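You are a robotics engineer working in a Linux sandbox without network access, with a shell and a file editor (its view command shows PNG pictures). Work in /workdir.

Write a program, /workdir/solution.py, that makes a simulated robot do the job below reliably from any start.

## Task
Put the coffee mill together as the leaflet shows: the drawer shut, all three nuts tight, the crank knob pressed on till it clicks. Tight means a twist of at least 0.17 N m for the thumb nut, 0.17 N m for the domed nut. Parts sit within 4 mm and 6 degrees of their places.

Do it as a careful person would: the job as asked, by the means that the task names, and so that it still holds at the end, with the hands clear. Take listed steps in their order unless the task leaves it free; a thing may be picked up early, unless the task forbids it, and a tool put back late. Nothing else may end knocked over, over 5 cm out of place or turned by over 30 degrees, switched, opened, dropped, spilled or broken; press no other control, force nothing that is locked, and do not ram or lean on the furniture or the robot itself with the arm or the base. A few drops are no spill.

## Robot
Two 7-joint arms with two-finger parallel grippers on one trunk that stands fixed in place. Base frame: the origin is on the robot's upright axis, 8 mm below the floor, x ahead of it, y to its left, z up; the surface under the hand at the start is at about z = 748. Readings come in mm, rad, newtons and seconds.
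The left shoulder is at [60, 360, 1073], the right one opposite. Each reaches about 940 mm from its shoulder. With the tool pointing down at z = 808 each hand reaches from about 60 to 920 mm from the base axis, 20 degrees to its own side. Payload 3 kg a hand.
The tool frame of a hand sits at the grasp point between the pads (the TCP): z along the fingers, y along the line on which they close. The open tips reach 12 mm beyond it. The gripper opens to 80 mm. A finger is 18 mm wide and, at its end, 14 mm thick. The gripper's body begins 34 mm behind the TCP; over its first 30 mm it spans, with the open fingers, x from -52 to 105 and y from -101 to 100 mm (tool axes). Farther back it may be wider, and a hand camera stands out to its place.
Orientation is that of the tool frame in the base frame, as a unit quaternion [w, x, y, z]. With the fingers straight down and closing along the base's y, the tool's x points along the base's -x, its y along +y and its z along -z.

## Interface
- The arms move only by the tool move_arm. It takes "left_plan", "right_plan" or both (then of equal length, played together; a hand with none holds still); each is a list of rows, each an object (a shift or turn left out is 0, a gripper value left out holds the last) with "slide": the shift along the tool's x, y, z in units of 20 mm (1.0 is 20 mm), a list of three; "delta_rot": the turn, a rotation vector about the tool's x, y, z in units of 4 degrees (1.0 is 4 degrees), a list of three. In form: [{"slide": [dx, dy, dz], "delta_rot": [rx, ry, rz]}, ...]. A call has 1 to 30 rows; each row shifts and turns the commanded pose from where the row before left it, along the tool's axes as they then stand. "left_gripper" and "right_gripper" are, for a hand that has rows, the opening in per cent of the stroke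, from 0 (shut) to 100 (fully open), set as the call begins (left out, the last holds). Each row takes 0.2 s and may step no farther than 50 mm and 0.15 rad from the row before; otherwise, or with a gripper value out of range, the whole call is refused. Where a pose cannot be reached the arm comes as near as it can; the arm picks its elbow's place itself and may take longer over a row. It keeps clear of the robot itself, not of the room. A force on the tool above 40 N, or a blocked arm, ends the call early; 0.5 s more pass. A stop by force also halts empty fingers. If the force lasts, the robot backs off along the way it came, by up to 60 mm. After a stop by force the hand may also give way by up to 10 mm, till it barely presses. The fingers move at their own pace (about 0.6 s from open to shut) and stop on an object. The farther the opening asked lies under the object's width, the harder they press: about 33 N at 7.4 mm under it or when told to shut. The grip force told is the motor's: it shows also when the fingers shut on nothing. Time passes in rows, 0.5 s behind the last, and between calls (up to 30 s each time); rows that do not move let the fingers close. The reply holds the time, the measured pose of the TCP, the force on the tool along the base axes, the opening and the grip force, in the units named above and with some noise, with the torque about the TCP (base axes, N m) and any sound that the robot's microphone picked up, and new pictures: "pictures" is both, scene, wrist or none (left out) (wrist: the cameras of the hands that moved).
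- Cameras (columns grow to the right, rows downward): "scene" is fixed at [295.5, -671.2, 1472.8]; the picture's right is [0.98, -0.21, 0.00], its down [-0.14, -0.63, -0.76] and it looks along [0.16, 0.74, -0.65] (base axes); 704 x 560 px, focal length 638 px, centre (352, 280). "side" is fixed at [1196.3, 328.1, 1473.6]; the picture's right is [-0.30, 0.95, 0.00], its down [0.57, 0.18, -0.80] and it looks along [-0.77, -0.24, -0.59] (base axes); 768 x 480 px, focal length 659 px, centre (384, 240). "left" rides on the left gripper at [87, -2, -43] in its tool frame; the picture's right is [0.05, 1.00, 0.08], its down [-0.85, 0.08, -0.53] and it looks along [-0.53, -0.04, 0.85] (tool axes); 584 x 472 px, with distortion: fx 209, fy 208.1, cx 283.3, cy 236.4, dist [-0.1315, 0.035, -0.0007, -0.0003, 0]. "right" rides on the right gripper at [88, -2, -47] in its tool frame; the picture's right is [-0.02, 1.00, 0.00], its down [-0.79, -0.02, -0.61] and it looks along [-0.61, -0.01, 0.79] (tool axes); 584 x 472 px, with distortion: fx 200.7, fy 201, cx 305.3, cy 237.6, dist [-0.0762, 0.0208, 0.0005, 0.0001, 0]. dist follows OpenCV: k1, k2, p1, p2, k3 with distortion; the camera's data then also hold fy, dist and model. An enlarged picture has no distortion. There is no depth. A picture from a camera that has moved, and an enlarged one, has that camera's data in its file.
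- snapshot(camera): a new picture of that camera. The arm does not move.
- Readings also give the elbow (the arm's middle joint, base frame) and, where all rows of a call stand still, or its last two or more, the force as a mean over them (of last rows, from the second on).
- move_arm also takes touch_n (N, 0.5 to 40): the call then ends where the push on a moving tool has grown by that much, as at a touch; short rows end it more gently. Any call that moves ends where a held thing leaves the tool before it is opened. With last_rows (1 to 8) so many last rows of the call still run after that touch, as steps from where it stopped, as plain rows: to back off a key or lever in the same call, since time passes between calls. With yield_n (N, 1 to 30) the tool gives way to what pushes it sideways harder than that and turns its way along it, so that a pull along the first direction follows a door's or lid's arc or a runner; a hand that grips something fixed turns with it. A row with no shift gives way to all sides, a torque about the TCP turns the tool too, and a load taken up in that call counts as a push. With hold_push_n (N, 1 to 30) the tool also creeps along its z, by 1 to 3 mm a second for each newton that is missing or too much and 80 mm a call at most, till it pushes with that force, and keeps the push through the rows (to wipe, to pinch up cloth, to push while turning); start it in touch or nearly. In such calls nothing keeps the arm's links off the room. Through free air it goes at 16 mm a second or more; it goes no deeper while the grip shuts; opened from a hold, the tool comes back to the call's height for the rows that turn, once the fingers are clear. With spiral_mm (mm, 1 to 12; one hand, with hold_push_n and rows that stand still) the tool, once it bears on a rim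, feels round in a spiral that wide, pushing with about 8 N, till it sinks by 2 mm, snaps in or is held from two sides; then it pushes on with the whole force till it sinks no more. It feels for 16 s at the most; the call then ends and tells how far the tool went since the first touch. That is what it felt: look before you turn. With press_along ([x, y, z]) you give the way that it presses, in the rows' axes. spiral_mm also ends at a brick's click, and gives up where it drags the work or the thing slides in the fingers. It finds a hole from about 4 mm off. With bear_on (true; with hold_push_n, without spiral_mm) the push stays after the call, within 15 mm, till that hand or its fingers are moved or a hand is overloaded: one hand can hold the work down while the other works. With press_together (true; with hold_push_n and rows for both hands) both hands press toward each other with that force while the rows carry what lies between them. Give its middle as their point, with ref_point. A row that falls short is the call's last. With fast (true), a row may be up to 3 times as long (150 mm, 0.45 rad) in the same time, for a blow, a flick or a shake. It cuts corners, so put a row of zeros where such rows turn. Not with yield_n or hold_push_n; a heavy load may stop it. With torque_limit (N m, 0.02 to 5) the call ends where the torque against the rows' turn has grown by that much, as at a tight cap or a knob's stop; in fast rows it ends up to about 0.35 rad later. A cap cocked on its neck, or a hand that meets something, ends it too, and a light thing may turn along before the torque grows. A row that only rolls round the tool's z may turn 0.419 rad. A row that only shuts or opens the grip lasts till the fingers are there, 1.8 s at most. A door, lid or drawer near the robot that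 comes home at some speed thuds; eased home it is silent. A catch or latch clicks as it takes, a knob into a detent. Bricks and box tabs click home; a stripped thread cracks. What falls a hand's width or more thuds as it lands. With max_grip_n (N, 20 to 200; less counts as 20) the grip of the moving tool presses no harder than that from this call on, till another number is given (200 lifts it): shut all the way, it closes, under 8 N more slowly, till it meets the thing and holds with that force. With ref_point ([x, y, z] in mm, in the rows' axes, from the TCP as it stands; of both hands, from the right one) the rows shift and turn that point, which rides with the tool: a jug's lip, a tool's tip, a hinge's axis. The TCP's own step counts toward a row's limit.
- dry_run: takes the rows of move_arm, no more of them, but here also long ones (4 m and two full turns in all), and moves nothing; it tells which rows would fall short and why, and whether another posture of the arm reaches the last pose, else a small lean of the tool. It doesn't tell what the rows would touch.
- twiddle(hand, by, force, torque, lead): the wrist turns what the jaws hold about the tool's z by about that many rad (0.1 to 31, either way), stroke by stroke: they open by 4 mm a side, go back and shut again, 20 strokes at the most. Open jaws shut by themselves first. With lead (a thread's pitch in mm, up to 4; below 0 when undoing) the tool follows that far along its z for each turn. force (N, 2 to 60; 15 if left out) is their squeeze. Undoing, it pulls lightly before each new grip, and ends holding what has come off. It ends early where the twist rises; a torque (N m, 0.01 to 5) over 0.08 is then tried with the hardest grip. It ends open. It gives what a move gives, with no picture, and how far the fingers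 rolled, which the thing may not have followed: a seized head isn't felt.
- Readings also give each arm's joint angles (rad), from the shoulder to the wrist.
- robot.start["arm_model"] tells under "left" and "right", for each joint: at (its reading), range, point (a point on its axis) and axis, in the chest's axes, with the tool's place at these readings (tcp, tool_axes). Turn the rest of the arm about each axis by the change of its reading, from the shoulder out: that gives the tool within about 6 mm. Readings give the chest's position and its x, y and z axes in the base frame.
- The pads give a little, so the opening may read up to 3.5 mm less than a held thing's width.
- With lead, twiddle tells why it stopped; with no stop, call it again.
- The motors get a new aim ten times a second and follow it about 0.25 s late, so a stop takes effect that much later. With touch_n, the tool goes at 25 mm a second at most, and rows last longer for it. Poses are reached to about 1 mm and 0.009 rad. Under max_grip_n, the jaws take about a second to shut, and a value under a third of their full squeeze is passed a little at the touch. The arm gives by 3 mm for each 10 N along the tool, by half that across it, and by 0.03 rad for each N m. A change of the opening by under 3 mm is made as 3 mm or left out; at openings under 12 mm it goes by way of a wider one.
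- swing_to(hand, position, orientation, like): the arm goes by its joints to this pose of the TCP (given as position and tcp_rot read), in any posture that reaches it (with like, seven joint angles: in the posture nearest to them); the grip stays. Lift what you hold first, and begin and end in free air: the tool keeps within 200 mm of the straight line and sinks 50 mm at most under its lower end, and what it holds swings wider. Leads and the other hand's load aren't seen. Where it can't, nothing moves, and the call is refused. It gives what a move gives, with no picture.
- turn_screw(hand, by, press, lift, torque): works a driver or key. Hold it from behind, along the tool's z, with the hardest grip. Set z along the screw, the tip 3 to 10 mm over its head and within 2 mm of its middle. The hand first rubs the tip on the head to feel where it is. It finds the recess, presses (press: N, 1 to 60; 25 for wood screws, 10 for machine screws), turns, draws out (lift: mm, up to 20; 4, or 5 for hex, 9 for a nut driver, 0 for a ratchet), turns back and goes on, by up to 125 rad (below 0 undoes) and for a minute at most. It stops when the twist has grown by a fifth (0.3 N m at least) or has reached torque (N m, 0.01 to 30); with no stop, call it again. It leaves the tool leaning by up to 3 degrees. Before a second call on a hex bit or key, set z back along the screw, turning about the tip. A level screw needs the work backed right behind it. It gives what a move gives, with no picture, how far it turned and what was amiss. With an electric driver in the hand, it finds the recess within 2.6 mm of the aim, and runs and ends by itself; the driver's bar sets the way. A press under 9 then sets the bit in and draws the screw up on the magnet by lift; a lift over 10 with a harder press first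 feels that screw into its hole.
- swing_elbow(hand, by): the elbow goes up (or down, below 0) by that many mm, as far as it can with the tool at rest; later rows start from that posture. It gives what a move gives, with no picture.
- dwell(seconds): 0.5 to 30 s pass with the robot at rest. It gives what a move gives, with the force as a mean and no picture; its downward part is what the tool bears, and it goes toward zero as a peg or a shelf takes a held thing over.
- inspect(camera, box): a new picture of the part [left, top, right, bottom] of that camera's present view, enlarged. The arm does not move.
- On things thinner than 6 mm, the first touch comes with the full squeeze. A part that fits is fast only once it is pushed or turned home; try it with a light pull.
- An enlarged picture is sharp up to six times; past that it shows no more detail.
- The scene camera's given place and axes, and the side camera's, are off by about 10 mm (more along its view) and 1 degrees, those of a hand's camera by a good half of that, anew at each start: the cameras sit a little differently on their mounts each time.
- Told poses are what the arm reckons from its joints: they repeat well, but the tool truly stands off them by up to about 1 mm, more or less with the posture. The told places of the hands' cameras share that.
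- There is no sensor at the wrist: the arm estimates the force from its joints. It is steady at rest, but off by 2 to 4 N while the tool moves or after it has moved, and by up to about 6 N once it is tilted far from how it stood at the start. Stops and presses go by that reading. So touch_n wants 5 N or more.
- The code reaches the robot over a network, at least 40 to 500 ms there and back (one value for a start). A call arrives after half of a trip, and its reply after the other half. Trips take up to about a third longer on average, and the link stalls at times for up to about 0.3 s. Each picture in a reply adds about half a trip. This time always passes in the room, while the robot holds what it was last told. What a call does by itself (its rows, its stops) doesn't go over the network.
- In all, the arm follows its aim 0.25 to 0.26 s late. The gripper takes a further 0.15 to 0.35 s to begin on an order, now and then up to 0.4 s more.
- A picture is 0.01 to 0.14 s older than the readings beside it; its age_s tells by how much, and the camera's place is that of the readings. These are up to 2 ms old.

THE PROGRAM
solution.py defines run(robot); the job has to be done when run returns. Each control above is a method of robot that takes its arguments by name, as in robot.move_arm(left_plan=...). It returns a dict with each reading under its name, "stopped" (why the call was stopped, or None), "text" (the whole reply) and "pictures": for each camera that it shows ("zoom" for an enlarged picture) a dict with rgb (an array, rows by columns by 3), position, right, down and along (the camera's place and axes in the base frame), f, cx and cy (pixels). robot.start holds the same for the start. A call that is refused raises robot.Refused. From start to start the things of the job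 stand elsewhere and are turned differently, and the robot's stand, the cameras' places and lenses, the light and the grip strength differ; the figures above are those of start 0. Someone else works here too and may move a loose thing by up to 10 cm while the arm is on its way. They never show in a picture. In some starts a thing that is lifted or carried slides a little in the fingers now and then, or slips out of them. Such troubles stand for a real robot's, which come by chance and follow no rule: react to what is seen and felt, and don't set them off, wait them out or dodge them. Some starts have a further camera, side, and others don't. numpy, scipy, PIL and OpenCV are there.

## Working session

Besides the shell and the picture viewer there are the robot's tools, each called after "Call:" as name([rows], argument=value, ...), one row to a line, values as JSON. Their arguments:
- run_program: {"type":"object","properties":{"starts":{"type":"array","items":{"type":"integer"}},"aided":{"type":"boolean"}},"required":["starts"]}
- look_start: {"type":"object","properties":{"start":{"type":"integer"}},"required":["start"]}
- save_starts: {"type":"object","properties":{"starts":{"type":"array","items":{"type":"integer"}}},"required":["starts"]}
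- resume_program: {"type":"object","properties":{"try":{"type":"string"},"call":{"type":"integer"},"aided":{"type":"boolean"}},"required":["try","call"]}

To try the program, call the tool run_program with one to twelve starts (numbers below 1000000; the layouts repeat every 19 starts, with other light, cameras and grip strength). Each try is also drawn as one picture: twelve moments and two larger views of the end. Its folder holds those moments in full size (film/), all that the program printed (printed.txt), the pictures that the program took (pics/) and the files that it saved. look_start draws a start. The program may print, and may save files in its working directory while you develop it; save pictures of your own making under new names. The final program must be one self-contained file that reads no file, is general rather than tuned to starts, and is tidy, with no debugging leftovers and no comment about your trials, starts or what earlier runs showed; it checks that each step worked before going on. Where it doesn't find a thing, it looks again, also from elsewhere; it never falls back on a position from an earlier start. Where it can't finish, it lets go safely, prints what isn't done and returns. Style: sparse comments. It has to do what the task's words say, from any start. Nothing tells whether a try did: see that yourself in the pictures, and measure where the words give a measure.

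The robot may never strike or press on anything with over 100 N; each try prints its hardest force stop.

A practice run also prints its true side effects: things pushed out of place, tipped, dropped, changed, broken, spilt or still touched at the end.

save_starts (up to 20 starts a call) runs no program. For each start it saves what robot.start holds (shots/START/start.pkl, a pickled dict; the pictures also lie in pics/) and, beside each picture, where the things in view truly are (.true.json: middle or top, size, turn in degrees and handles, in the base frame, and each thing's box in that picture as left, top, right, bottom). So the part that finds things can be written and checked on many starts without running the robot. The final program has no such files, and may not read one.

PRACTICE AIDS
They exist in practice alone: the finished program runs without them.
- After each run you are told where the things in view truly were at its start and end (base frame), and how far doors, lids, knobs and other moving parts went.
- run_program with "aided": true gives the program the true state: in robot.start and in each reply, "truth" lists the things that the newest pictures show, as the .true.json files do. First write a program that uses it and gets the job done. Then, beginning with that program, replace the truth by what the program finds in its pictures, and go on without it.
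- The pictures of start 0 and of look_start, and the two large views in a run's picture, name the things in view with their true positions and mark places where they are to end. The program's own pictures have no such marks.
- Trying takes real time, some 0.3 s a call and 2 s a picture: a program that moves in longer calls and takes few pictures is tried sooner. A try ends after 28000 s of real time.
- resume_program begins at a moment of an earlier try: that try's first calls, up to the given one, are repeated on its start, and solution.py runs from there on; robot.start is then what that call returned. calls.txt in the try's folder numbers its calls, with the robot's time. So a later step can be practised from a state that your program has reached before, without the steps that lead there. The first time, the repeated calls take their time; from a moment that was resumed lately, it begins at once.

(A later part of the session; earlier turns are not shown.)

```bash
cd /workdir && cat src/e_survey.py
```

```text
# ---------------------------------------------------------------- finding things

MILL_FIT, GOOD_FIT, SURE_FIT = 0.36, 0.45, 0.54
WORKSPACE = (240, 960, -560, 720)
LARGEST_FIRST = ['drawer', 'hopper', 'bridge', 'rest', 'crank', 'lid', 'lid', 'ring', 'holder', 'spindle', 'setting ring',
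                 'knob', 'sleeve', 'domed nut', 'thumb nut', 'thumb nut']

# T: the pose at which the mesh meets this one view; pads: whether it is the mesh of the hand's own pads
Sighting = namedtuple('Sighting', 'arm view mesh T pads')


def around(point, reach):
    return point[0] - reach, point[0] + reach, point[1] - reach, point[1] + reach


class Survey(Bench):
    def scan(self, arm):
        """Six enlarged pictures that cover the table under and before the hand."""
        eye = (arm.T @ arm.camera)[:3, 3]
        ground = shift(*eye[:2], self.table) @ turn(EZ, lean_and_yaw(arm.T)[1])
        return arm, [arm.look(apply(ground, oblong(*ahead, *aside, 0) * (eye[2] - self.table)))
                     for ahead in ((-0.22, 0.26), (0.2, 0.76), (0.7, 1.5)) for aside in ((-0.56, 0.03), (-0.03, 0.56))]

    def edge_map(self, arm, tiles):
        tiles = [arm.view(*tile.source) for tile in tiles]
        ground = shift(*tiles[0].eye[:2], self.table) @ turn(EZ, lean_and_yaw(tiles[0].source[1])[1])
        return EdgeMap(mosaic(tiles, apply(ground, oblong(-0.28, 1.5, -0.66, 0.66, 0) * (tiles[0].eye[2] - self.table))))

    def spot_case(self, maps):
        mesh, best = case_mesh(), (0.0, None)
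        stances = [shift(z=self.table) @ turn(EZ, yaw) for yaw in np.arange(0, 180, 4.5)]
        for edges in maps:
            for score, T in search(mesh, stances, [edges], WORKSPACE, 5, 2):
                T, quality = fit(mesh, T, [edges.view], [5, 5, 15, 1, 1, 3], 6)
                print('   case?', round(score, 2), round(quality, 2), T[:2, 3])  #DEV
                if min(quality, score) > GOOD_FIT and quality + score > best[0]:
                    best = quality + score, shift(*T[:2, 3], self.table) @ turn(EZ, yaw_of(T))
        return best[1]

    def sight_case(self, arm, view):
        mesh, T = case_mesh(), self.case.T
        edges = EdgeMap(mosaic([view], apply(T, oblong(-200, 200, -200, 200, 0)), 450))
        T = search(mesh, [pose((0, 0, self.table + z), T) for z in (-12, 0, 12)], [edges], around(T[:3, 3], 80), 3, 1)[0][1]
        return Sighting(arm, view, mesh, fit(mesh, T, [view], [5, 5, 10, 0.5, 0.5, 3], 4)[0], False)

    def sight_pads(self, arm, view):
        mesh, (_, tool) = pads_mesh(view.source[2]), view.blockers.pop()
        fits = [fit(mesh, tool @ shift(z=z), [view], [1, 1, 2, 0, 0, 0.5], 2, axes=tool) for z in range(-15, 16, 3)]
        return Sighting(arm, view, mesh, max(fits, key=lambda f: f[1])[0], True)

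    def calibrate(self, sightings):
        """Finds the mill's scale, the case's pose and what each arm's told poses are off by, so that all sightings agree."""
        matches = [Match(s.mesh, s.T, s.view, s.view.blockers, 3.0) for s in sightings]
        eyes = [camera_pose(s.view.source[0]) for s in sightings]
        prior = np.r_[30, 30, 30, 5, 3, [4, 4, 9, 0.8, 0.8, 0.8, 0.5, 0.5, 0.6, 0.5, 0.5] * 2]

        def state(x):
            errors = {arm: (pose(d[6:9]), shift(*d[9:]), nudge(np.eye(4), d)) for arm, d in zip(self.arms, x[5:].reshape(2, -1))}
            return nudge(self.case.T, np.r_[x[:3], 0, 0, x[3]]), 1 + x[4] / 100, errors

        def place(x):
            case, scale, errors = state(x)
            out = []
            for s, match, eye in zip(sightings, matches, eyes):
                drift, offset, mount = errors[s.arm]
                points = apply(drift @ s.view.source[1] @ offset, match.points) if s.pads else apply(case, match.points * scale)
                out.append(match.across(s.view.project(points, drift @ eye @ mount)))
            return out

        x = settle(matches, place, np.zeros(len(prior)), prior, [200, 60, 15, 4, 2, 1.3, 1.0])
        quality = [match.pull(at, 1.2)[1].mean() for match, at in zip(matches, place(x))]
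        print('calib', x[4], x[5:16], x[16:], np.array(quality))  #DEV
        if sorted(quality)[1] < GOOD_FIT:
            raise Trouble('the views of the case do not agree')
        self.case.T, scale, errors = state(x)
        self.table = self.case.T[2, 3]
        self.set_scale(scale)
        for arm in self.arms:
            arm.drift, arm.offset, arm.mount = errors[arm]

    def measure_up(self):
        """Looks at the case and at the pads with both hands and calibrates by them; gives a scan from over the case."""
        sightings, scans = [], []
        for arm in sorted(self.arms, key=lambda arm: -norm(arm.shoulder - self.case.middle)):
            way = (self.case.middle - arm.shoulder)[:2]
            places = [[*(arm.shoulder[:2] + unit(way) * r), 0] for r in np.arange(np.clip(norm(way), 400, 680), 330, -20)]
            x, y, _ = next((p for p in places if self.berth(self.other(arm), p) is not None), places[-1])
            for yaw, height in ((-75, 285), (0, 285), (75, 285), (0, 410)):
                self.travel(arm, tool_pose((x, y, self.table + height), arm.bearing((x, y)) + yaw), 80)
                view = arm.look(apply(self.case.T, lathe((110, 0), (105, 95), (70, 170)).V))
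                sightings.append(self.sight_case(arm, view))
            scans.append(self.scan(arm))
        self.calibrate(sightings)
        for arm in self.arms:
            for opening, y0, y1 in ((80, 36, 54), (80, -54, -36), (24, -25, 25)):
                if abs(arm.width - opening) > 2:
                    arm.fingers(opening)
                sightings.append(self.sight_pads(arm, arm.look(apply(arm.T, block(-11, 11, y0, y1, -13, 20).V))))
        self.calibrate(sightings)
        return scans

    def vantage(self, points, places, but=None):
        """Takes a free hand to one of the places, turned so that its camera sees the points; tells which."""
        cloud, solids, options = self.cloud(), self.solids(points.mean(0), but), []
        for arm in (arm for arm in self.arms if not arm.load):
            for k, p in enumerate(places):
                for twist in range(-120, 121, 40):
                    T = arm.drawn_in(tool_pose(p, arm.easy_yaw(p) + twist), 50)
                    x, y, z = apply(inv(T @ arm.camera), points).T
                    seen = (np.abs(x) < z) & (y > -0.9 * z) & (y < 0.38 * z) & ~hidden(points, (T @ arm.camera)[:3, 3], solids)
                    cost = arm.strain(T) - 10 * seen.mean() + 0.5 * k + norm(T[:3, 3] - p) / 100 + arm.miss(T)[0] / 800
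                    options.append((cost, arm, T))
        for cost, arm, T in sorted(options, key=lambda option: option[0]):
            if cost < np.inf and self.room(arm, T, 80, cloud) > 22 and self.reaches(arm, T):
                self.travel(arm, T, 80)
                return arm
        raise Trouble('found no place to look from')

    def find_front(self):
        """Turns the case's model so that its front is the side with the bright plate."""
        if self.case.T[0, 1] < 0:
            self.case.T = self.case.T @ turn(EZ, 180)
        x, z = np.mgrid[-38:39:2, 65:72:2].reshape(2, -1)
        strip = apply(self.case.T, np.c_[x, 0 * x - CASE_FRONT, z] * self.scale)
        arm = self.vantage(strip, apply(self.case.T, [[0, -130, 250], [0, -170, 320]]), self.case)
        view = arm.look(self.case.corners())
        light = sample(view.rgb, view.project(strip))[:, :2].mean(1) + 5
        ratio = np.percentile(light[np.abs(x) < 21], 65) / np.percentile(light[np.abs(x) > 27], 65)
        print('front', round(ratio, 2), apply(inv(self.case.T), view.eye)); trace_fit(self.case.mesh, self.case.T, self.case.T, [view], [], ratio)  #DEV
        if ratio < 1.3:
            self.case.T = self.case.T @ turn(EZ, 180)

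    def resting(self, thing, tilt, height=0.0):
        """The pose of a thing that lies on the table with that tilt, its middle over the base's origin."""
        x, y, _ = apply(tilt, thing.mesh.corners().mean(0))
        return shift(-x, -y, self.table + height - apply(tilt, thing.mesh.V)[:, 2].min()) @ tilt

    def lies(self, thing):
        """The usual ways for a thing to lie, and the others."""
        upright = [self.resting(thing, np.eye(4), z) for z in (0, REST_TOP)]
        tipped = [self.resting(thing, tilt) for tilt in TIPPED.get(thing.kind, [])]
        if thing.kind in ('knob', 'holder'):
            return upright[:1] + tipped[:1], tipped[1:]
        return upright if thing.kind == 'bridge' else upright[:1], tipped

    def candidates(self, thing, maps, area, lies):
        """Where the thing may be, as (pose, quality), if it lies in one of the given ways."""
        mesh, stances, found = thing.mesh, [], []
        step = np.clip(np.ptp(mesh.V, axis=0)[:2].min() / 12, 2, 4).round()
        for T in lies:
            n = TURNS.get(thing.kind, ROUND) if abs(T[2, 2]) > 0.999 else 1
            radius = norm(apply(T, mesh.V)[:, :2], axis=1).max()
            yaws = [0] if n == ROUND else np.arange(0, 360 / n, np.degrees(1.6 * step / radius))
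            stances += [turn(EZ, yaw) @ T for yaw in yaws]
        for _, T in search(mesh, stances, maps, area, step, 8) if stances else []:
            views = [m.view for m in maps if m.view.inside(m.view.project(apply(T, mesh.corners().mean(0))))]
            found += [self.judge(thing, T, views, [3, 3, 0.3, 0, 0, 6], 4)] if views else []
        return sorted(found, key=lambda f: -f[1])

    def judge(self, thing, T, views, prior, reach):
        """The pose of a thing near T, and how much what lies there looks like it."""
        T, quality = self.refit(thing, views, prior, reach, T)
        points = apply(T, thing.mesh.cloud()[::3])
        others, colours = self.solids(points.mean(0), thing), [np.zeros((1, 3))]
        for view in views:
            pixels = view.project(points[~hidden(points, view.eye, others + view.blockers)])
            colours.append(sample(view.rgb, pixels[view.inside(pixels)]))
        r, g, b = np.log(np.median(np.vstack(colours), axis=0) + 8.0)
        colour = np.array([r - g, g - b, (r + g + b) / 3])
        off_colour = norm(colour - np.clip(colour, *STUFF.get(thing.kind, WOOD)))
        overlap = max(other.encloses(points).mean() for other in self.things if other is not thing)
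        unseen = 1 - max(map(len, colours)) / len(points)
        return T, quality - min(0.4 * off_colour, 0.2) - 0.5 * max(overlap - 0.4, 0) - max(unseen - 0.55, 0)

    def recognise(self, thing, views):
        """Corrects a loose thing's pose by close views; tells whether it is there."""
        level, propped = [3, 3, 0.05, 0, 0, 5], [3, 3, 4, 5, 5, 5]
        T, quality = self.judge(thing, thing.T, views, level, 5)
        if quality < 0.66:
            reverse = pose(thing.middle) @ turn(EZ, 180) @ pose(-thing.middle) @ thing.T
            best = max((self.judge(thing, start, views, prior, 4) for start, prior in
                        ((reverse, level), (thing.T, propped), (shift(z=4) @ thing.T, propped))), key=lambda f: f[1])
            print('    else', ps(best[0]), round(best[1], 2))  #DEV
            T, quality = best if best[1] > quality + 0.08 else (T, quality)
        rival = 0.0
        if thing.kind in LOOK_ALIKE:
            own, rival = (fit(self.meshes[kind], T, views, level, 3)[1] for kind in (thing.kind, LOOK_ALIKE[thing.kind]))
            rival -= own
        print('  see', thing.kind, ps(T), round(quality, 2), round(rival, 2))  #DEV
        if quality < 0.5 or rival > 0:
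            return False
        thing.T = T
        return True

    def look_at(self, thing):
        x, y, z = thing.middle
        arm = self.vantage(thing.corners(), [(x, y, z + h) for h in (130, 220, 310)], thing)
        return arm.look(thing.corners(10))

    def single_out(self, thing, found):
        """Takes the best of the candidates if it is plainly the thing; else looks at them more closely."""
        def apart(A, B):
            return min(norm(apply(A @ S - B, thing.mesh.corners()), axis=1).max() for S in thing.turns()) > 16

        found = [f for k, f in enumerate(found) if f[1] > 0.36 and all(apart(f[0], T) for T, _ in found[:k])]
        print(' find', thing.kind, [(f[0][:2, 3].round().tolist(), round(float(f[1]), 2)) for f in found[:3]])  #DEV
        before = thing.T
        for T, quality in found[:4]:
            thing.T = T
            rivals = [q for _, q in found if q > quality - 0.05]
            wanted = LARGEST_FIRST.count(thing.kind) - sum(t.kind == thing.kind and t is not thing for t in self.things)
            sure = quality > SURE_FIT and len(rivals) <= wanted and thing.kind != 'domed nut'
            if sure or thing.kind not in self.grips or self.recognise(thing, [self.look_at(thing)]):
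                return True
        thing.T = before
        return False

    def find_leaflet(self, maps):
        stances = [shift(z=self.table) @ turn(EZ, yaw) for yaw in np.arange(-125, -55, 2.5)]
        views, found = [m.view for m in maps], []
        for width in range(380, 470, 11):
            bars, solid = leaflet_meshes(width)
            rim = bars[0] + bars[1] + bars[2]
            for _, T in search(rim, stances, maps, (620, 940, -360, 600), 5, 2):
                T = fit(rim, T, views, [5, 5, 1, 0, 0, 2], 6, [self.case.solid])[0]
                quality = np.mean([fit(bar, T, views, [3, 1, 0, 0, 0, 0], 3, [self.case.solid], T)[1] for bar in bars])
                found.append((quality, Thing('leaflet', solid, T)))
        quality, leaflet = max(found, key=lambda f: f[0], default=(0, None))
        print('leaflet', round(quality, 2), leaflet and leaflet.middle)  #DEV
        self.things += [leaflet] if quality > 0.3 else []

    def find_parts(self, maps):
        self.find_leaflet(self.covered(maps, self.things))
        missing = []
        for kind in LARGEST_FIRST:
            thing = Thing(kind, self.meshes[kind], np.eye(4))
            found = self.candidates(thing, self.covered(maps, self.things[-1:]), WORKSPACE, self.lies(thing)[0])
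            (self.things if self.single_out(thing, found) else missing).append(thing)
        for thing in missing:
            if thing.kind in self.grips:
                self.find_anywhere(thing)
                self.things.append(thing)

    def covered(self, maps, things):
        for edges in maps:
            for thing in things:
                edges.cover(thing.solid)
        return maps

    def sweep(self, x, height):
        """Scans from three places across the table."""
        scans = []
        for y in self.middle + np.array([-320, 0, 320]) * np.copysign(1, self.middle):
            arm = min(self.arms, key=lambda arm: abs(arm.shoulder[1] - y))
            self.travel(arm, tool_pose((x, y, self.table + height), 0), None if arm.load else 80)
            scans.append(self.scan(arm))
        return scans

    def find_anywhere(self, thing):
        for x, height in ((420, 390), (620, 390)):
            if self.find_in(thing, self.sweep(x, height), WORKSPACE):
                return
        raise Trouble(f'the {thing.kind} is nowhere to be seen')

    def find_in(self, thing, scans, area):
        maps = self.covered([self.edge_map(*scan) for scan in scans], [t for t in self.things if t is not thing])
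        usual, unusual = self.lies(thing)
        found = self.candidates(thing, maps, area, usual)
        if not found or found[0][1] < 0.6:
            found = sorted(found + self.candidates(thing, maps, area, unusual), key=lambda f: -f[1])
        return self.single_out(thing, found)

    def find_again(self, thing):
        x, y, _ = thing.middle
        arm = self.vantage(oblong(*around((x, y), 90), self.table + 20), [(x, y, self.table + 360)], thing)
        scan, area = self.scan(arm), around((x, y), 160)
        if thing is self.case:
            stances = [pose((0, 0, thing.T[2, 3]), thing.T) @ turn(EZ, yaw) for yaw in range(-88, 89, 4)]
            for _, T in search(self.mill_mesh(), stances, [self.edge_map(*scan)], area, 4, 1):
                self.shift_mill(T)
            self.sight_mill([arm.look(thing.corners(30))], 6)
        elif not self.find_in(thing, [scan], area):
            self.find_anywhere(thing)

    def sight_mill(self, views, reach=2.0):
        """Corrects the pose of the mill as a whole by what the views show of it."""
        T, quality = fit(self.mill_mesh(), self.case.T, views, [reach, reach, 0.5, 0, 0, reach / 2], reach)
        print('  mill', ps(inv(self.case.T) @ T), round(quality, 2))  #DEV
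        if quality < MILL_FIT:
            raise Trouble('the mill is not where it was', self.case)
        self.shift_mill(T)

    def survey(self):
        for arm in self.arms:
            arm.move(shift(z=max(self.table + 360 - arm.T[2, 3], 1)) @ arm.T, rest=0)
        self.things, scans = [], []
        for x in (395, 560):
            scans += self.sweep(x, 408)
            T = self.spot_case([self.edge_map(*scan) for scan in scans[-3:]])
            if T is not None:
                break
        else:
            raise Trouble('the case is nowhere to be seen')
        self.case = Thing('case', self.meshes['case'], T)
        self.things = [self.case]
        scans += self.measure_up()
        self.find_parts([self.edge_map(*scan) for scan in scans])
        self.find_front()
        self.ground = cv2.convexHull(np.float32(self.cloud()[:, :2]))
```

```bash
cd /workdir && cat src/f_hands.py src/g_site.py
```

```text
# ---------------------------------------------------------------- taking and putting down

def pair(picks, places):
    """The cheapest way to take a thing and put it down with one arm and grip."""
    ways = [(a, b) for b in places for a in picks if a.arm is b.arm and a.grip is b.grip]
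    return min(ways, key=lambda way: way[0].cost + way[1].cost, default=None)


def cheapest(holds, count=None):
    return sorted(holds, key=lambda hold: hold.cost)[:count]


def short_of(fitting, way):
    """The part's pose on the case when it has that far still to go."""
    return pose(way * (-EY if fitting.kind == 'drawer' else EZ)) @ fitting.seat


class Handler(Survey):
    def take(self, thing, hold, lift=25.0):
        arm, G = hold.arm, hold.grip.G
        if arm.load is thing:
            return
        print('take', thing.kind, arm.side, round(hold.cost, 1), 'lean', round(angle(-(hold.T @ G)[:3, 2], EZ)), 'open', round(hold.opening - hold.grip.width), now())  #DEV
        thing.T, views = hold.T, []
        over = max(thing.cloud()[:, 2].max() - (thing.T @ G)[2, 3] + TIP + 6, 14)
        self.travel(arm, shift(z=60) @ drawn_back(thing.T @ G, over), hold.opening)
        for margin in (14, 6):
            views.append(arm.look(thing.corners(margin)))
            if not self.recognise(thing, views[-1:]):
                raise Trouble(f'the {thing.kind} is not where it was', thing)
            if norm(apply(thing.T - hold.T, thing.mesh.corners()), axis=1).max() > 12:
                raise Trouble(f'the {thing.kind} lies otherwise than it seemed to')
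            thing.T = self.refit(thing, views, [1, 1, 0.5 * (len(views) - 1), 0, 0, 1], 1.2)[0]
            arm.move(drawn_back(thing.T @ G, over), 12)
        T = thing.T @ G
        if arm.touch(T, 10, 3) and arm.miss(T)[0] > 2:
            raise Trouble(f'the fingers met something by the {thing.kind}', thing)
        arm.home_in(T, tries=2)
        arm.fingers(0)
        print('  width', arm.width, round(hold.grip.width, 1), arm.squeeze, 'z', round(thing.cloud()[:, 2].min() - self.table, 1))  #DEV
        if abs(arm.width - hold.grip.width) > 2.5 or arm.width < 0.5:
            raise Trouble(f'the fingers missed the {thing.kind}', thing)
        arm.load, arm.grip, arm.hold, arm.bias = thing, hold.grip, inv(arm.T) @ thing.T, np.eye(4)
        if np.ptp(thing.mesh.V, axis=0).max() < 45:
            self.gauge_hold(arm)
        arm.move(shift(z=lift) @ arm.aim, 6)

    def fit_load(self, arm, view, slip=np.eye(4)):
        return self.refit(arm.load, [view], (0.8, 0.5, 0.6, 0.3, 3, 2), 3, arm.T @ slip @ arm.hold @ inv(arm.bias), arm.T)

    def gauge_hold(self, arm):
        """Finds what one view of a small load is off by, while the table still bears it."""
        thing = arm.load
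        view = arm.look(thing.corners(6))
        thing.T = self.refit(thing, [view], [1, 1, 0, 0, 0, 2], 2)[0]
        arm.hold = inv(arm.T) @ thing.T
        arm.bias = inv(self.fit_load(arm, view)[0]) @ thing.T
        print('  bias', ps(arm.bias))  #DEV

    def check_hold(self, arm):
        """Finds how the load sits in the fingers."""
        thing = arm.load
        thing.T = arm.T @ arm.hold
        view = arm.look(thing.corners(6))
        T, quality = self.fit_load(arm, view)
        if quality < SURE_FIT:
            slips = [shift(z=z) @ turn(EY, pitch) for z in (0, 4) for pitch in (-24, -10, 0, 10, 24)]
            best = max((self.fit_load(arm, view, slip) for slip in slips), key=lambda f: f[1])
            T, quality = best if best[1] > quality + 0.05 else (T, quality)
        print('  inhand', ps(inv(thing.T) @ T @ arm.bias), round(quality, 2), arm.width, 'vs grip', ps(inv(arm.T) @ T @ arm.bias @ arm.grip.G))  #DEV
        if quality < MILL_FIT or not arm.holds_load():
            raise Trouble(f'the {thing.kind} has slipped', thing)
        thing.T = T @ arm.bias
        arm.hold = inv(arm.T) @ thing.T

    def let_go(self, arm, opening):
        arm.load.T, arm.load = arm.T @ arm.hold, None
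        arm.fingers(opening)
        arm.aim = arm.T
        arm.move(drawn_back(arm.T, 35), 8)

    def set_down(self, hold):
        arm, thing = hold.arm, hold.arm.load
        T = hold.T @ inv(arm.hold)
        arm.touch(shift(z=4) @ T, step=4) or arm.touch(shift(z=-2.5) @ T)
        height = arm.T[2, 3] - T[2, 3]
        print('  set down', ps(inv(hold.T) @ arm.T @ arm.hold))  #DEV
        if height > 5:
            raise Trouble(f'something lies where the {thing.kind} was to go')
        self.let_go(arm, hold.opening)
        thing.T = hold.T

    def carry(self, thing, pick, place):
        print('carry', thing.kind, 'to', ps(place.T))  #DEV
        self.take(thing, pick)
        self.travel(place.arm, shift(z=25) @ place.T @ inv(place.arm.hold))
        self.check_hold(place.arm)
        place.arm.move(shift(z=18) @ place.T @ inv(place.arm.hold))
        self.set_down(place)

    def claimed(self, site, points, margin):
        """Which points are in the way of the case as it goes to the site, and which in the drawer's way there."""
        def within(T, a, y0, y1):
            x, y, _ = apply(inv(T), points).T / self.scale
            return (np.abs(x) < a + margin) & (y > y0 - margin) & (y < y1 + margin)

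        swept = np.zeros(len(points), bool)
        if norm(apply(site - self.case.T, self.case.mesh.corners()), axis=1).max() > 12:
            for T in between(self.case.T, site, 30, 0.3):
                swept |= within(T, 74, -66, 66)
        return swept, within(site, 47, -200, 0) | within(site, 118, -310, -70) & (points[:, 2] > self.table + 62)

    def grown(self, site, count=None):
        """Points on the mill as it will stand at the site with so many of its parts, and on all that stays."""
        parts = [apply(site @ self.sized(f.seat), self.meshes[f.kind].cloud()) for f in LEAFLET[:count]]
        return np.vstack([apply(site, self.case.mesh.cloud()), *parts, self.cloud(*self.mill(), *self.loose())])

    def picks(self, thing):
        held = [Hold(0.0, arm, arm.grip, thing.T, 0.0) for arm in self.arms if arm.load is thing]
        return held or cheapest(self.holds(thing, thing.T))

    def places(self, thing, fitting, site, cloud=None):
        """The holds from which the thing can be fitted."""
        exact = [grip for grip in self.grips[thing.kind] if grip.exact]
        goal, entry = (site @ self.sized(short_of(fitting, way)) for way in (fitting.release, fitting.depth + 10))
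        for hold in self.holds(thing, goal, exact, cloud=cloud):
            if self.reaches(hold.arm, entry @ inv(goal) @ hold.T @ hold.grip.G):
                yield hold

    def in_the_way(self, thing, points, margin):
        swept, before = self.claimed(self.site, points, margin)
        return swept if thing.kind == 'drawer' or self.part('drawer').seated else swept | before

    def spots(self, thing, cloud, *teams):
        """Free places on the table that an arm of each team reaches, the handiest first."""
        grid = np.mgrid[WORKSPACE[0]:WORKSPACE[1]:12, WORKSPACE[2]:WORKSPACE[3]:12].reshape(2, -1).T.astype(float)
        size = np.ptp(thing.mesh.V, axis=0)[:2].min() / 2
        free = cKDTree(cloud[:, :2]).query(grid)[0] - size
        tall = cKDTree(cloud[cloud[:, 2] > self.table + 55, :2]).query(grid)[0]
        cost = 80 / np.clip(free, 1, 60) + 300 / np.clip(tall, 1, 130) + norm(grid - thing.middle[:2], axis=1) / 300
        for arms in teams:
            cost += np.min([((norm(grid - arm.shoulder[:2], axis=1) - 550) / 190) ** 8 for arm in arms], 0)
        usable = (free > 8) & ~self.in_the_way(thing, np.c_[grid, 0 * free], size + 20)
        found = []
        for p in grid[usable][np.argsort(cost[usable])]:
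            if cv2.pointPolygonTest(self.ground, p, True) > 30 and all(norm(p - other) > 60 for other in found):
                found.append(p)
        return found[:12]

    def detour(self, thing, picks, places):
        """A way to put the thing where it can be taken with a grip that suits its place."""
        later = np.vstack([self.cloud(thing, *self.mill()), self.grown(self.site)])
        cloud = np.vstack([later, self.case.cloud()])
        lie = self.lies(thing)[0][-1 if thing.kind == 'knob' else 0]
        yaws = range(0, 360 if thing.kind == 'knob' else 360 // len(thing.turns()), 30)
        picks, places = ([h for arm in self.arms for h in cheapest((h for h in holds if h.arm is arm), 4)]
                         for holds in (picks, places))
        for spot in self.spots(thing, cloud, {h.arm for h in picks}, {h.arm for h in places}) if picks and places else []:
            ways = []
            for T in (shift(*spot) @ turn(EZ, yaw) @ lie for yaw in yaws):
                if box_gap(thing.mesh.box(), T, cloud) > 9 and not self.in_the_way(thing, apply(T, thing.mesh.cloud()), 14).any():
                    then = pair([h for b in places for h in self.holds(thing, T, [b.grip], [b.arm], later)], places)
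                    first = then and pair(picks, [h for a in picks for h in self.holds(thing, T, [a.grip], [a.arm])])
                    ways += [first + then] if first else []
            if ways:
                return min(ways, key=lambda way: sum(h.cost for h in way))[:2]
        raise Trouble(f'found no way to take the {thing.kind}')

    def put_aside(self, thing, picks):
        fitting = next(f for f in LEAFLET if f.kind == thing.kind)
        places = self.places(thing, fitting, self.site, self.grown(self.site, LEAFLET.index(fitting)))
        self.carry(thing, *self.detour(thing, picks, list(places)))

    def uncover(self, thing):
        """Clears away what lies on the thing or keeps the fingers from it; gives the ways to take it."""
        picks, tree = self.picks(thing), cKDTree(thing.cloud()[:, :2])
        others = [(tree.query(t.cloud()[:, :2])[0], t) for t in self.loose() if t is not thing and t.kind != 'spindle']
        for gaps, other in sorted(others, key=lambda o: o[0].min()) if not any(arm.load for arm in self.arms) else []:
            lies_on = (gaps < 2.5).mean() > 0.05 and other.middle[2] > thing.middle[2]
            if lies_on or not picks and gaps.min() < 40:
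                self.put_aside(other, self.picks(other))
                picks = self.picks(thing)
        return picks

    def fetch(self, thing, fitting):
        """Takes the thing with a grip from which it can be fitted."""
        for _ in range(3):
            picks, places = self.uncover(thing), list(self.places(thing, fitting, self.case.T))
            way = pair(picks, places)
            if way:
                self.take(thing, way[0])
                return way[1]
            self.carry(thing, *self.detour(thing, picks, places))
        raise Trouble(f'found no way to take the {thing.kind}')


# ---------------------------------------------------------------- making room

def pushing(way):
    """The tool's pose on the case as its shut fingers push the drawer, with that far still to go."""
    return shift(0, -CASE_FRONT - 27.6 - way, CASE_FLOOR + 23.8) @ turn(EZ, -90) @ turn(EY, 39) @ DOWN @ shift(-7, 0, -11)


class Planner(Handler):
    def pushers(self, site, cloud):
        """The arms that can push the drawer shut."""
        tools = [shift(z=z) @ site @ self.sized(pushing(way)) for way, z in ((56, 40), (56, 0), (0, 0))]
        arms = [arm for arm in self.arms if all(arm.strain(T) < np.inf and self.reaches(arm, T)
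                                                and self.room(arm, T, 0, cloud) > 6 for T in tools)]
        return sorted(arms, key=lambda arm: arm.strain(tools[1]) + arm.miss(tools[0])[0] / 300)

    def post(self, site, bearing, out=0.0):
        """The tool's pose where its shut fingers stand in the crank's way."""
        return pose(site[:3, 3]) @ turn(EZ, bearing) @ self.sized(shift(88 + out, 0, 184)) @ turn(EY, 45) @ DOWN @ turn(EZ, 180)

    def teams(self, site, crank_yaw):
        """Ways for one arm to turn the domed nut while the other stops the crank, as (cost, arm, the other's bearing)."""
        nut = apply(site, [0, 0, 200 * self.scale])
        for arm in self.arms:
            other = self.other(arm)
            for aside in (0, -15, 15, -30, 30, -45):
                bearing = other.bearing(nut) + 180 + aside * other.sign
                tools = [(arm, tool_pose(nut + z * EZ, bearing + yaw)) for z, yaw in ((0, -45), (0, 45), (90, 0))]
                tools += [(other, self.post(site, bearing, out)) for out in (0, 70)]
                cost = sum(a.strain(T) for a, T in tools) / 3 + abs(aside + 10) / 20
                if cost < np.inf and abs(wrap(bearing - crank_yaw)) > 25 and all(a.posture(T) is not None for a, T in tools):
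                    yield cost, arm, bearing

    def boxed_in(self, thing, site, grown=True):
        count = max(k for k, f in enumerate(LEAFLET) if f.kind == thing.kind) if grown else 0
        return not any(self.holds(thing, thing.T, cloud=self.grown(site, count)))

    def suits(self, site):
        return (self.pushers(site, self.cloud(*self.mill(), *self.loose())) and any(self.teams(site, yaw_of(site)))
                and all(any(self.places(self.part(f.kind), f, site, self.grown(site, k))) for k, f in enumerate(LEAFLET))
                and (site is self.case.T or self.case_hold(site)))

    def case_hold(self, site):
        """The best hold in which the case can be slid to the site."""
        cloud = self.cloud(self.case, *(t for t in self.loose() if t.kind != 'spindle'))
        holds = []
        for hold in self.holds(self.case, self.case.T, cloud=cloud):
            tools = [T @ hold.grip.G for T in between(self.case.T, site, 30, 0.25)]
            cost = hold.cost + max(map(hold.arm.strain, tools))
            if cost < np.inf and all(self.room(hold.arm, T, hold.opening, cloud) > 14 and self.reaches(hold.arm, T) for T in tools):
                holds.append(hold._replace(cost=cost))
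        return min(holds, key=lambda hold: hold.cost, default=None)

    def choose_site(self):
        """The pose of the case in which the mill can be built with the least shifting about."""
        things = [t for t in self.things if t is not self.case]
        clouds = [t.cloud()[::len(t.cloud()) // (600 if t.kind == 'leaflet' else 120) + 1] for t in things]
        points, owner = np.vstack(clouds), np.repeat(np.arange(len(things)), list(map(len, clouds)))
        kinds = np.array([t.kind for t in things])
        stuck = [t for t in self.loose() if self.boxed_in(t, self.case.T, False)]
        movable = [t in self.loose() and t not in stuck for t in things]
        bother = np.where(movable, 1.0 + 8 * (kinds == 'spindle') + (kinds == 'drawer'), 100.0)
        shoulders = np.array([arm.shoulder[:2] for arm in self.arms])
        in_reach = np.array([(norm(shoulders - t.middle[:2], axis=1) < 800) | (t not in self.loose()) for t in things])
        by_knob = self.grips['drawer'][0]
        bringers = [hold.arm for hold in self.holds(self.part('drawer'), self.part('drawer').T, [by_knob])]
        at_drawer, sites = self.sized(short_of(LEAFLET[0], 110)) @ by_knob.G, []
        for x, y, yaw in np.mgrid[-160:161:20, -160:161:20, -165:166:15].reshape(3, -1).T:
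            site = shift(x, y) @ self.case.T @ turn(EZ, yaw) if x or y or yaw else self.case.T
            spans = norm(shoulders - site[:2, 3], axis=1)
            swept, before = self.claimed(site, points, 10)
            moved = ~in_reach[:, spans < 750].any(1)
            moved[owner[swept | before & (kinds[owner] != 'drawer')]] = True
            moved[kinds == 'drawer'] |= all(arm.strain(site @ at_drawer) == np.inf for arm in bringers)
            cost = bother[moved].sum() + ((spans.min() - 540) / 170) ** 8
            cost += (site is not self.case.T) * (1.2 + np.hypot(x, y) / 150 + abs(yaw) / 150)
            if cost < 100 and (x == y == 0 or cv2.pointPolygonTest(self.ground, site[:2, 3], True) > 80):
                sites.append((cost, site))
        for cost, site in sorted(sites, key=lambda s: s[0]):
            if not any(self.boxed_in(t, site) for t in stuck) and self.suits(site):
                print('site', round(cost, 1), ps(site), 'from', ps(self.case.T))  #DEV
                return site
        raise Trouble('found no room to build the mill in')

    def make_room(self):
        """Puts aside what is in the way or could not be reached later, and slides the case to its site."""
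        self.site = site = self.choose_site()
        hold = site is not self.case.T and self.case_hold(site)
        for thing in sorted(self.loose(), key=lambda t: -t.middle[2]):
            if self.in_the_way(thing, thing.cloud(), 8).any() or self.boxed_in(thing, site):
                self.put_aside(thing, self.uncover(thing))
        if hold:
            arm = hold.arm
            self.take(self.case, hold, 9)
            arm.go([shift(z=9) @ T @ inv(arm.hold) for T in between(self.case.T, site, 7, 0.06)])
            self.set_down(hold._replace(T=site))
            arm.move(shift(z=110) @ arm.aim, 15)
            self.sight_mill([arm.look(self.case.corners(20))], 6)
        self.site = self.case.T
```

```bash
cd /workdir && cat src/h_fit.py src/i_job.py
```

```text
# ---------------------------------------------------------------- fitting the parts

PITCH, TIGHT, NUT_GRIP = 1.0, 0.24, 30


def likeliest(misses):
    """Where to try next for a hole that is not at any of the misses; it is less sure along the camera's view."""
    grid = np.mgrid[-3:3.01:0.15, -2.1:2.11:0.15].transpose(1, 2, 0)
    chance = (1 + ((grid / [1.3, 0.9]) ** 2).sum(-1)) ** -2.5
    for miss in misses:
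        chance *= 1 - 0.7 * np.exp(-(norm(grid - miss, axis=-1) / 0.42) ** 4)
    return grid.reshape(-1, 2)[cv2.GaussianBlur(chance, (0, 0), 2).argmax()]


def ramp(a, b, step):
    """Angles from a to b that begin gently."""
    done = np.cumsum(np.minimum(step / 3 * np.arange(1, 99), step))
    return [*(a + np.sign(b - a) * done[done < abs(b - a)]), b]


class Fitter(Planner):
    def look_past_load(self, arm, points):
        view = arm.look(points)
        view.blockers += [(arm.load.mesh, arm.T @ arm.hold)] if arm.load else []
        return view

    def look_at_mill(self, arm):
        points = np.vstack([t.cloud()[::20] for t in self.mill()])
        return self.look_past_load(arm, points[points[:, 2] > self.table + (90 if self.part('ring').seated else 0)])

    def spin(self, degrees):
        """Turns the model of the spindle and of all that turns with it."""
        axis = self.part('spindle').T
        for thing in self.mill():
            if thing.kind in ('spindle', 'setting ring', 'crank', 'domed nut', 'knob'):
                thing.T = axis @ turn(EZ, degrees) @ inv(axis) @ thing.T

    def sight_host(self, host, views):
        if host.kind == 'crank':
            host.T = self.refit(host, views, [0.5, 0.5, 0.2, 0, 0, 3], 3)[0]
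            return
        lean = 0.3 if self.part('bridge').seated else 1.0
        fits = [self.refit(host, views, [0, 0, 0.2, lean, lean, 6], 2, host.T @ turn(EZ, yaw)) for yaw in (0, -15, 15, -30, 30, 45)]
        host.T = max(fits, key=lambda f: f[1])[0]
        print('  host', ps(inv(self.case.T) @ host.T), apply(inv(self.case.T) @ host.T, [0, 0, 140]), [(round(yaw_of(T)), round(float(q), 2)) for T, q in fits], true('spindle'))  #DEV

    def way_in(self, fitting, way):
        """The part's pose when it has that far still to go, on whatever it is threaded onto."""
        T = self.case.T @ short_of(fitting._replace(seat=self.sized(fitting.seat)), way)
        host = fitting.host and self.part(fitting.host).T
        if fitting.host == 'crank':
            T[:2, 3] = apply(host, np.array([CRANK_PIN_X, 0, 20]) * self.scale)[:2]
        elif fitting.host and (fitting.kind != 'bridge' or way > 20.3 * self.scale):
            T[:2, 3] = apply(host, [0, 0, T[2, 3] - host[2, 3]])[:2]
        return T @ turn(EZ, wrap(yaw_of(host) - yaw_of(T), 90)) if fitting.kind in ('setting ring', 'crank') else T

    def line_up(self, arm, fitting, path):
        """Brings the load before its place, and looks how the two stand."""
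        depth = fitting.depth * self.scale
        aside = 26 * (fitting.kind in ('bridge', 'crank'))
        first = path(depth + 10) @ inv(arm.hold)
        self.travel(arm, shift(z=50) @ first @ shift(y=aside))
        views = [self.look_at_mill(arm)]
        self.sight_mill(views, 4)
        self.check_hold(arm)
        size = 50 if fitting.kind in ('drawer', 'ring', 'spindle', 'hopper', 'lid') else 18
        near = apply(path(0.0), block(-size, size, -size, size, -5, min(depth, 50) + 5).V)
        views.append(self.look_past_load(arm, near))
        arm.move(shift(z=4 * (fitting.kind == 'drawer')) @ path(depth + 10) @ inv(arm.hold) @ shift(y=aside), 10)
        views.append(self.look_past_load(arm, near))
        self.sight_mill(views)
        if fitting.host:
            self.sight_host(self.part(fitting.host), views[1:])
        self.check_hold(arm)

    def lower(self, arm, fitting, path):
        """Lowers the load along its path, feeling round where it meets an edge; tells how far it has still to go."""
        across = np.array([unit(np.cross(EZ, arm.T[:3, 1])), unit(arm.T[:3, 1] * [1, 1, 0])])
        depth, offset, twist = fitting.depth * self.scale, np.zeros(2), 0.0

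        def tool(way):
            return pose(offset @ across) @ path(way) @ turn(EZ, twist) @ inv(arm.hold)

        def left():
            return (arm.T @ arm.hold - path(0.0))[2, 3]

        def aside():
            return across @ (arm.T @ arm.hold - path(left()))[:3, 3]

        arm.go(between(arm.aim, tool(depth + 8), 8) + between(tool(depth + 8), tool(depth + 2.5), 2))
        arm.home_in(tool(depth + 2.5), point=arm.hold[:3, 3], tries=2)
        for _ in range(5):
            arm.follow([tool(way) for way in np.arange(left() - 1, fitting.release - 4, -1.5)], touch_n=7)
            edge, misses = left(), [aside(), offset]
            print('  down to', round(edge, 2), aside(), arm.force, now())  #DEV
            if edge < fitting.release + fitting.slack:
                break
            for peck in range(24 if edge > depth - 4 or fitting.kind == 'bridge' else 9):
                offset, twist = likeliest(misses), fitting.play * (0, 1, -1)[peck % 3]
                lifted = shift(z=tool(edge + 1.5)[2, 3] - arm.aim[2, 3]) @ arm.aim
                arm.go([lifted, *(tool(edge + way) for way in (1.5, 1.5, 0, -1.5, -3))], rest=0)
                misses += [aside(), offset]
                print('    peck', round(edge - left(), 2), offset, aside(), twist, arm.force)  #DEV
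                if left() < edge - 1.6:
                    break
            else:
                break
        return left()

    def slide_in(self, arm, fitting, path):
        """Lays the drawer's end on the ledge before its opening and slides it in; tells how far it has still to go."""
        depth = fitting.depth * self.scale

        def tool(way, z):
            return path(way) @ shift(aside, 0, z) @ inv(arm.hold)

        for aside in (0.0, 0.8, -0.8, 1.6, -1.6):
            arm.move(tool(depth + 3.5, 4), 3)
            arm.home_in(tool(depth + 3.5, 4), point=apply(arm.hold, [0, depth, 0]), tries=2)
            arm.follow(between(arm.aim, tool(depth + 3.5, -1.3), 1.5) + [tool(depth - way, -1) for way in np.arange(-3, 12, 1.5)],
                       touch_n=10)
            self.sight_mill([self.look_at_mill(arm)], 12)
            left = -(inv(path(0.0)) @ arm.T @ arm.hold)[1, 3]
            print('  drawer in', round(depth - left, 1), arm.force)  #DEV
            if left < depth - 6:
                arm.touch(tool(fitting.release, 0), 10, 3)
                return -(inv(path(0.0)) @ arm.T @ arm.hold)[1, 3]
            arm.move(tool(depth + 6, 0), 3)
            arm.move(tool(depth + 10, 4), 3)
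            self.check_hold(arm)
        return depth

    def look_over(self, arm, thing, *starts):
        """Looks at a part from where the hand is and from higher up; tells whether it is near one of the poses."""
        views = [arm.look(thing.corners(20))]
        arm.move(arm.drawn_in(shift(z=55) @ arm.aim), 14)
        views += [arm.look(thing.corners(20)), self.look_at_mill(arm)]
        starts = [inv(self.case.T) @ T for T in (thing.T, *starts)]
        self.sight_mill(views, 3)
        fits = [self.refit(thing, views[:2], [1.5, 1.5, 3, 2, 2, 4], 3, self.case.T @ T) for T in starts]
        thing.T, quality = max(fits, key=lambda f: f[1])
        print('  over', thing.kind, ps(inv(self.case.T) @ thing.T), [round(float(q), 2) for _, q in fits], true(thing.kind, self, thing))  #DEV
        return quality > MILL_FIT

    def off_seat(self, thing, fitting):
        """How far the part is short of its seat, how far beside its way there, and how much it leans."""
        off = inv(self.way_in(fitting, 0.0)) @ thing.T
        way = (short_of(fitting, 1.0) - fitting.seat)[:3, 3]
        return off[:3, 3] @ way, norm(np.cross(off[:3, 3], way)), angle(off[:3, 2], EZ)

    def mount(self, fitting):
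        loads = [arm.load for arm in self.arms]
        thing = max((t for t in self.loose() if t.kind == fitting.kind), key=lambda t: t in loads)
        hold = self.fetch(thing, fitting)
        arm, way_round = hold.arm, pose(R=inv(self.on_case(fitting.seat)) @ hold.T)

        def path(way):
            return self.way_in(fitting, way) @ way_round

        self.line_up(arm, fitting, path)
        left = (self.slide_in if fitting.kind == 'drawer' else self.lower)(arm, fitting, path)
        if left > fitting.depth * self.scale - 2.2:
            arm.move(path(left + 12) @ inv(arm.hold), 4)
            raise Trouble(f'the {thing.kind} did not go in')
        self.let_go(arm, hold.opening)
        thing.seated = True
        try:
            seen = self.look_over(arm, thing, path(0.0))
        except Trouble:
            seen = False
        short, beside, lean = self.off_seat(thing, fitting)
        print(' mounted', thing.kind, np.array([short, beside, lean]), now())  #DEV
        thing.seated = seen and short < fitting.slack + 0.5 and beside < 3 and lean < (5 if fitting.slack < 3 else 12)
        if not thing.seated:
            raise Trouble(f'the {thing.kind} is not in its place', *([] if seen else [thing]))
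        return thing

    def shut(self, drawer, fitting):
        arms = self.pushers(self.case.T, self.cloud(*self.mill()))
        if not arms:
            raise Trouble('there is no room to push the drawer')
        arm, way = arms[0], max(self.off_seat(drawer, fitting)[0], 0) / self.scale + 12
        self.travel(arm, shift(z=30) @ self.on_case(pushing(way + 10)), 0)
        self.sight_mill([self.look_at_mill(arm)], 4)
        arm.move(self.on_case(pushing(way)), 8)
        arm.touch(self.on_case(pushing(-2.0)), 12, 2)
        print('  pushed', ps(inv(self.on_case(pushing(0))) @ arm.T), arm.force)  #DEV
        arm.go(between(arm.aim, self.on_case(pushing(12)), 4))
        arm.move(shift(z=30) @ self.on_case(pushing(30)), 10)
        before, drawer.T = drawer.T, self.on_case(fitting.seat)
        if not self.look_over(arm, drawer, self.way_in(fitting, 6.0), before) or self.off_seat(drawer, fitting)[0] > 1.8:
            raise Trouble('the drawer is not shut')

    def come_over(self, arm, thing, yaw, opening):
        """Brings the hand over a part of the mill and finds just where it is."""
        top = apply(thing.T, [0, 0, thing.mesh.V[:, 2].max() + TIP])
        self.travel(arm, tool_pose(top + 75 * EZ, yaw), 45)
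        views = [self.look_at_mill(arm), arm.look(thing.corners(16))]
        self.sight_mill(views[:1], 4)
        top = apply(thing.T, [0, 0, thing.mesh.V[:, 2].max() + TIP])
        arm.move(tool_pose(top + 16 * EZ, yaw), 14)
        views.append(arm.look(thing.corners(16)))
        self.sight_mill(views)
        thing.T, quality = self.refit(thing, views[1:], [1, 1, 2, 1, 1, 0], 2)
        print('  come over', ps(inv(self.case.T) @ thing.T), round(quality, 2))  #DEV
        if quality < MILL_FIT:
            raise Trouble(f'the {thing.kind} is not where it was', self.case)
        arm.fingers(opening)

    def handiest(self, thing, lift):
        """The arm that stands most easily over a part."""
        p = thing.middle + lift * EZ
        return min(self.arms, key=lambda arm: arm.strain(tool_pose(p, arm.easy_yaw(p))) + arm.miss(pose(p))[0] / 500)

    def screw(self, arm, nut, fitting, first, last):
        """Runs the nut down in strokes between two yaws; tells whether it then stands the twist that makes it tight."""
        seat, height = self.way_in(fitting, 0.0)[:3, 3], max(self.off_seat(nut, fitting)[0], 0)
        grip = self.grips[nut.kind][0]

        def tool(yaw):
            return tool_pose(seat + (max(height - 0.6, 0) + grip.G[2, 3]) * EZ, yaw)

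        def stroke(end, step, **limit):
            arm.follow([arm.aim, *map(tool, ramp(first, end, step))], rest=0, grip=0, max_grip_n=NUT_GRIP, **limit)
            held, stopped, yaw = arm.width, arm.stopped, first + wrap(lean_and_yaw(arm.aim)[1] - first + 160) - 160
            print('   stroke', round(first - yaw), round(height, 1), arm.width, arm.force, arm.torque[2], bool(stopped))  #DEV
            if abs(held - grip.width) > 3.5 or stopped and 'torque' not in stopped:
                raise Trouble(f'the fingers lost the {nut.kind}')
            arm.go([arm.aim, *map(tool, ramp(yaw, first, 23.5))], rest=0, grip=grip.width + 7)
            return bool(stopped)

        if arm.touch(tool(first), 10, 3) and arm.miss(tool(first))[0] > 2:
            raise Trouble(f'the fingers met something by the {nut.kind}')
        arm.home_in(tool(first), tries=2)
        while height > -0.4:
            stroke(last, 23.5)
            height -= PITCH * (first - last) / 360
        for _ in range(int(900 / (first - last))):
            if all(stroke(first - 60, 6, torque_limit=TIGHT) for _ in range(2)):
                stroke(first - 30, 6)
                return True
            stroke(last, 23.5)
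        return False

    def tighten(self, nut, fitting):
        opening = self.grips[nut.kind][0].width + 7
        if nut.kind == 'thumb nut':
            arm, sweep = self.handiest(nut, 100), 130
            yaw = arm.easy_yaw(nut.middle)
        else:
            teams = list(self.teams(self.case.T, yaw_of(self.part('crank').T)))
            if not teams:
                raise Trouble('found no way to hold the crank')
            (_, arm, yaw), sweep = min(teams, key=lambda team: team[0]), 42
        self.come_over(arm, nut, yaw + sweep, opening)
        other = self.other(arm)
        if fitting.host:
            self.fly(other, shift(z=30) @ self.post(self.case.T, yaw, 80), 0)
            other.move(self.post(self.case.T, yaw, 30), 12)
            other.move(self.post(self.case.T, yaw), 6)
            print('  post', other.miss(self.post(self.case.T, yaw)), other.force)  #DEV
        try:
            tight = self.screw(arm, nut, fitting, yaw + sweep, yaw - sweep)
        finally:
            if fitting.host:
                other.move(self.post(self.case.T, yaw - 5, 30), 6)
                other.move(shift(z=30) @ self.post(self.case.T, yaw, 80), 12)
                self.fly(other, self.berth(other, nut.middle))
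                self.spin(yaw + 13 - yaw_of(self.part('crank').T))
        arm.move(shift(z=35) @ arm.aim, 8)
        before, nut.T = nut.T, self.way_in(fitting, 0.0)
        if not self.look_over(arm, nut, before, shift(z=3) @ nut.T) or self.off_seat(nut, fitting)[0] > 1.5 or not tight:
            raise Trouble(f'the {nut.kind} is not tight')

    def sight_crank(self, arm):
        crank, axis = self.part('crank'), self.part('spindle').T
        view = arm.look(apply(self.case.T, circle(100 * self.scale, 185 * self.scale)))
        prior = [0.4, 0.4, 0.3, 0, 0, 5]
        T, quality = self.refit(crank, [view], prior, 8)
        if quality < SURE_FIT:
            starts = (axis @ turn(EZ, yaw) @ inv(axis) @ crank.T for yaw in range(0, 360, 6))
            T, quality = max((fit(crank.mesh, T, [view], prior, 5, [self.part('domed nut').solid]) for T in starts), key=lambda f: f[1])
        self.spin(yaw_of(T) - yaw_of(crank.T))
        print('  crank', ps(inv(self.case.T) @ T), round(quality, 2), true('crank'), true('spindle'), true('setting ring'), true('case'))  #DEV

    def point_crank(self):
        """Turns the crank, by the tight domed nut, the way that the leaflet shows."""
        nut, grip = self.part('domed nut'), self.grips['domed nut'][0]
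        arm = self.handiest(nut, 110)
        for _ in range(5):
            p, yaw = apply(nut.T, grip.G[:3, 3]), arm.easy_yaw(nut.middle)
            self.travel(arm, tool_pose(p + 105 * EZ, yaw), 45)
            self.sight_crank(arm)
            self.sight_mill([self.look_at_mill(arm)], 3)
            error = wrap(yaw_of(self.case.T) - yaw_of(self.part('crank').T))
            if abs(error) < 1.5:
                return
            self.come_over(arm, nut, yaw - error / 2, grip.width + 7)
            p = apply(nut.T, grip.G[:3, 3])
            arm.touch(tool_pose(p, yaw - error / 2), 10, 3)
            arm.go([arm.aim] + [tool_pose(p, yaw + error * k) for k in -np.cos(np.linspace(0, np.pi, int(abs(error) / 5) + 4)) / 2],
                   rest=3, grip=0, max_grip_n=NUT_GRIP)
            arm.fingers(grip.width + 7)
            self.spin(error)
            arm.move(shift(z=35) @ arm.aim, 8)
        raise Trouble('the crank does not point the way of the leaflet')

    def press(self, knob, fitting):
        arm = self.handiest(knob, 100)
        yaw = arm.easy_yaw(knob.middle)
        self.come_over(arm, knob, yaw, 0)
        seat = self.way_in(fitting, 0.0)
        home = tool_pose(apply(seat, [0, 0, knob.mesh.V[:, 2].max() + TIP]), yaw)
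        arm.home_in(shift(z=self.off_seat(knob, fitting)[0] + 4) @ home, tries=2)
        clicked = False
        for force in (14, 22, 29, 36):
            arm.touch(shift(z=-20) @ home, force)
            clicked = clicked or 'click' in arm.text
            print('  pressed', force, (arm.T - home)[:3, 3], arm.force)  #DEV
            if clicked:
                break
        arm.move(shift(z=30) @ home, 6)
        before, knob.T = knob.T, seat
        if not self.look_over(arm, knob, before) or self.off_seat(knob, fitting)[0] > (2.0 if clicked else 0.8):
            raise Trouble('the knob has not clicked on')


# ---------------------------------------------------------------- the job

class Job(Fitter):
    def __init__(self, robot):
        super().__init__(robot)
        self.lost = []

    def free_hands(self):
        """Notes loads that are gone, and takes empty hands off whatever they are on."""
        for arm in self.arms:
            arm.rows([STILL] * 2)
            arm.aim = arm.T
            if arm.load and not arm.holds_load():
                thing, arm.load = arm.load, None
                if thing is not self.case:
                    thing.T = shift(*arm.T[:2, 3]) @ self.resting(thing, np.eye(4))
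                self.lost.append(thing)
            if not arm.load and arm.squeeze > 5 and arm.width > 2:
                arm.fingers(arm.width + 7)
            if arm.load is self.case:
                self.set_down(Hold(0.0, arm, arm.grip, shift(z=self.table - (arm.T @ arm.hold)[2, 3]) @ arm.T @ arm.hold, arm.width + 7))
            elif arm.T[2, 3] < self.table + 290:
                arm.touch(arm.drawn_in(drawn_back(arm.T, 30)), 12, 4)

    def recover(self):
        self.free_hands()
        while self.lost:
            thing = self.lost[0]
            if any(arm.load is thing for arm in self.arms):
                self.put_aside(thing, self.picks(thing))
            else:
                self.find_again(thing)
            self.lost = [t for t in self.lost if t is not thing]

    def insist(self, step, *args):
        for attempt in range(7):
            try:
                if attempt:
                    self.recover()
                return step(*args)
            except (Trouble, self.robot.Refused) as trouble:
                print(f'{trouble}; trying again')
                on_trouble(self, trouble)  #DEV
                self.lost += getattr(trouble, 'things', ())
                last = trouble
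        raise Trouble(str(last))

    def assemble(self, undone):
        finish = {'drawer': self.shut, 'thumb nut': self.tighten, 'domed nut': self.tighten, 'knob': self.press}
        while undone:
            fitting = undone[0]
            thing = self.insist(self.mount, fitting)
            if fitting.kind in finish:
                save(self, (len(undone), thing))  #DEV
                self.insist(finish[fitting.kind], thing, fitting)
            if fitting.kind in ('domed nut', 'knob'):
                self.insist(self.point_crank)
            undone.pop(0)
            save(self, (len(undone), None))  #DEV

    def withdraw(self):
        for arm in self.arms:
            if arm.load:
                self.put_aside(arm.load, self.picks(arm.load))
        self.park()


def run(robot):
    job, undone = Job(robot), list(LEAFLET)
    try:
        job.insist(job.survey)
        job.insist(job.make_room)
        job.assemble(undone)
        print('The mill is put together.')
    except Trouble as trouble:
        print(f'Gave up: {trouble}. Not done: {", ".join(f.kind for f in undone)}.')
    try:
        job.insist(job.withdraw)
    except Trouble as trouble:
        print(f'The hands are not clear: {trouble}.')
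```

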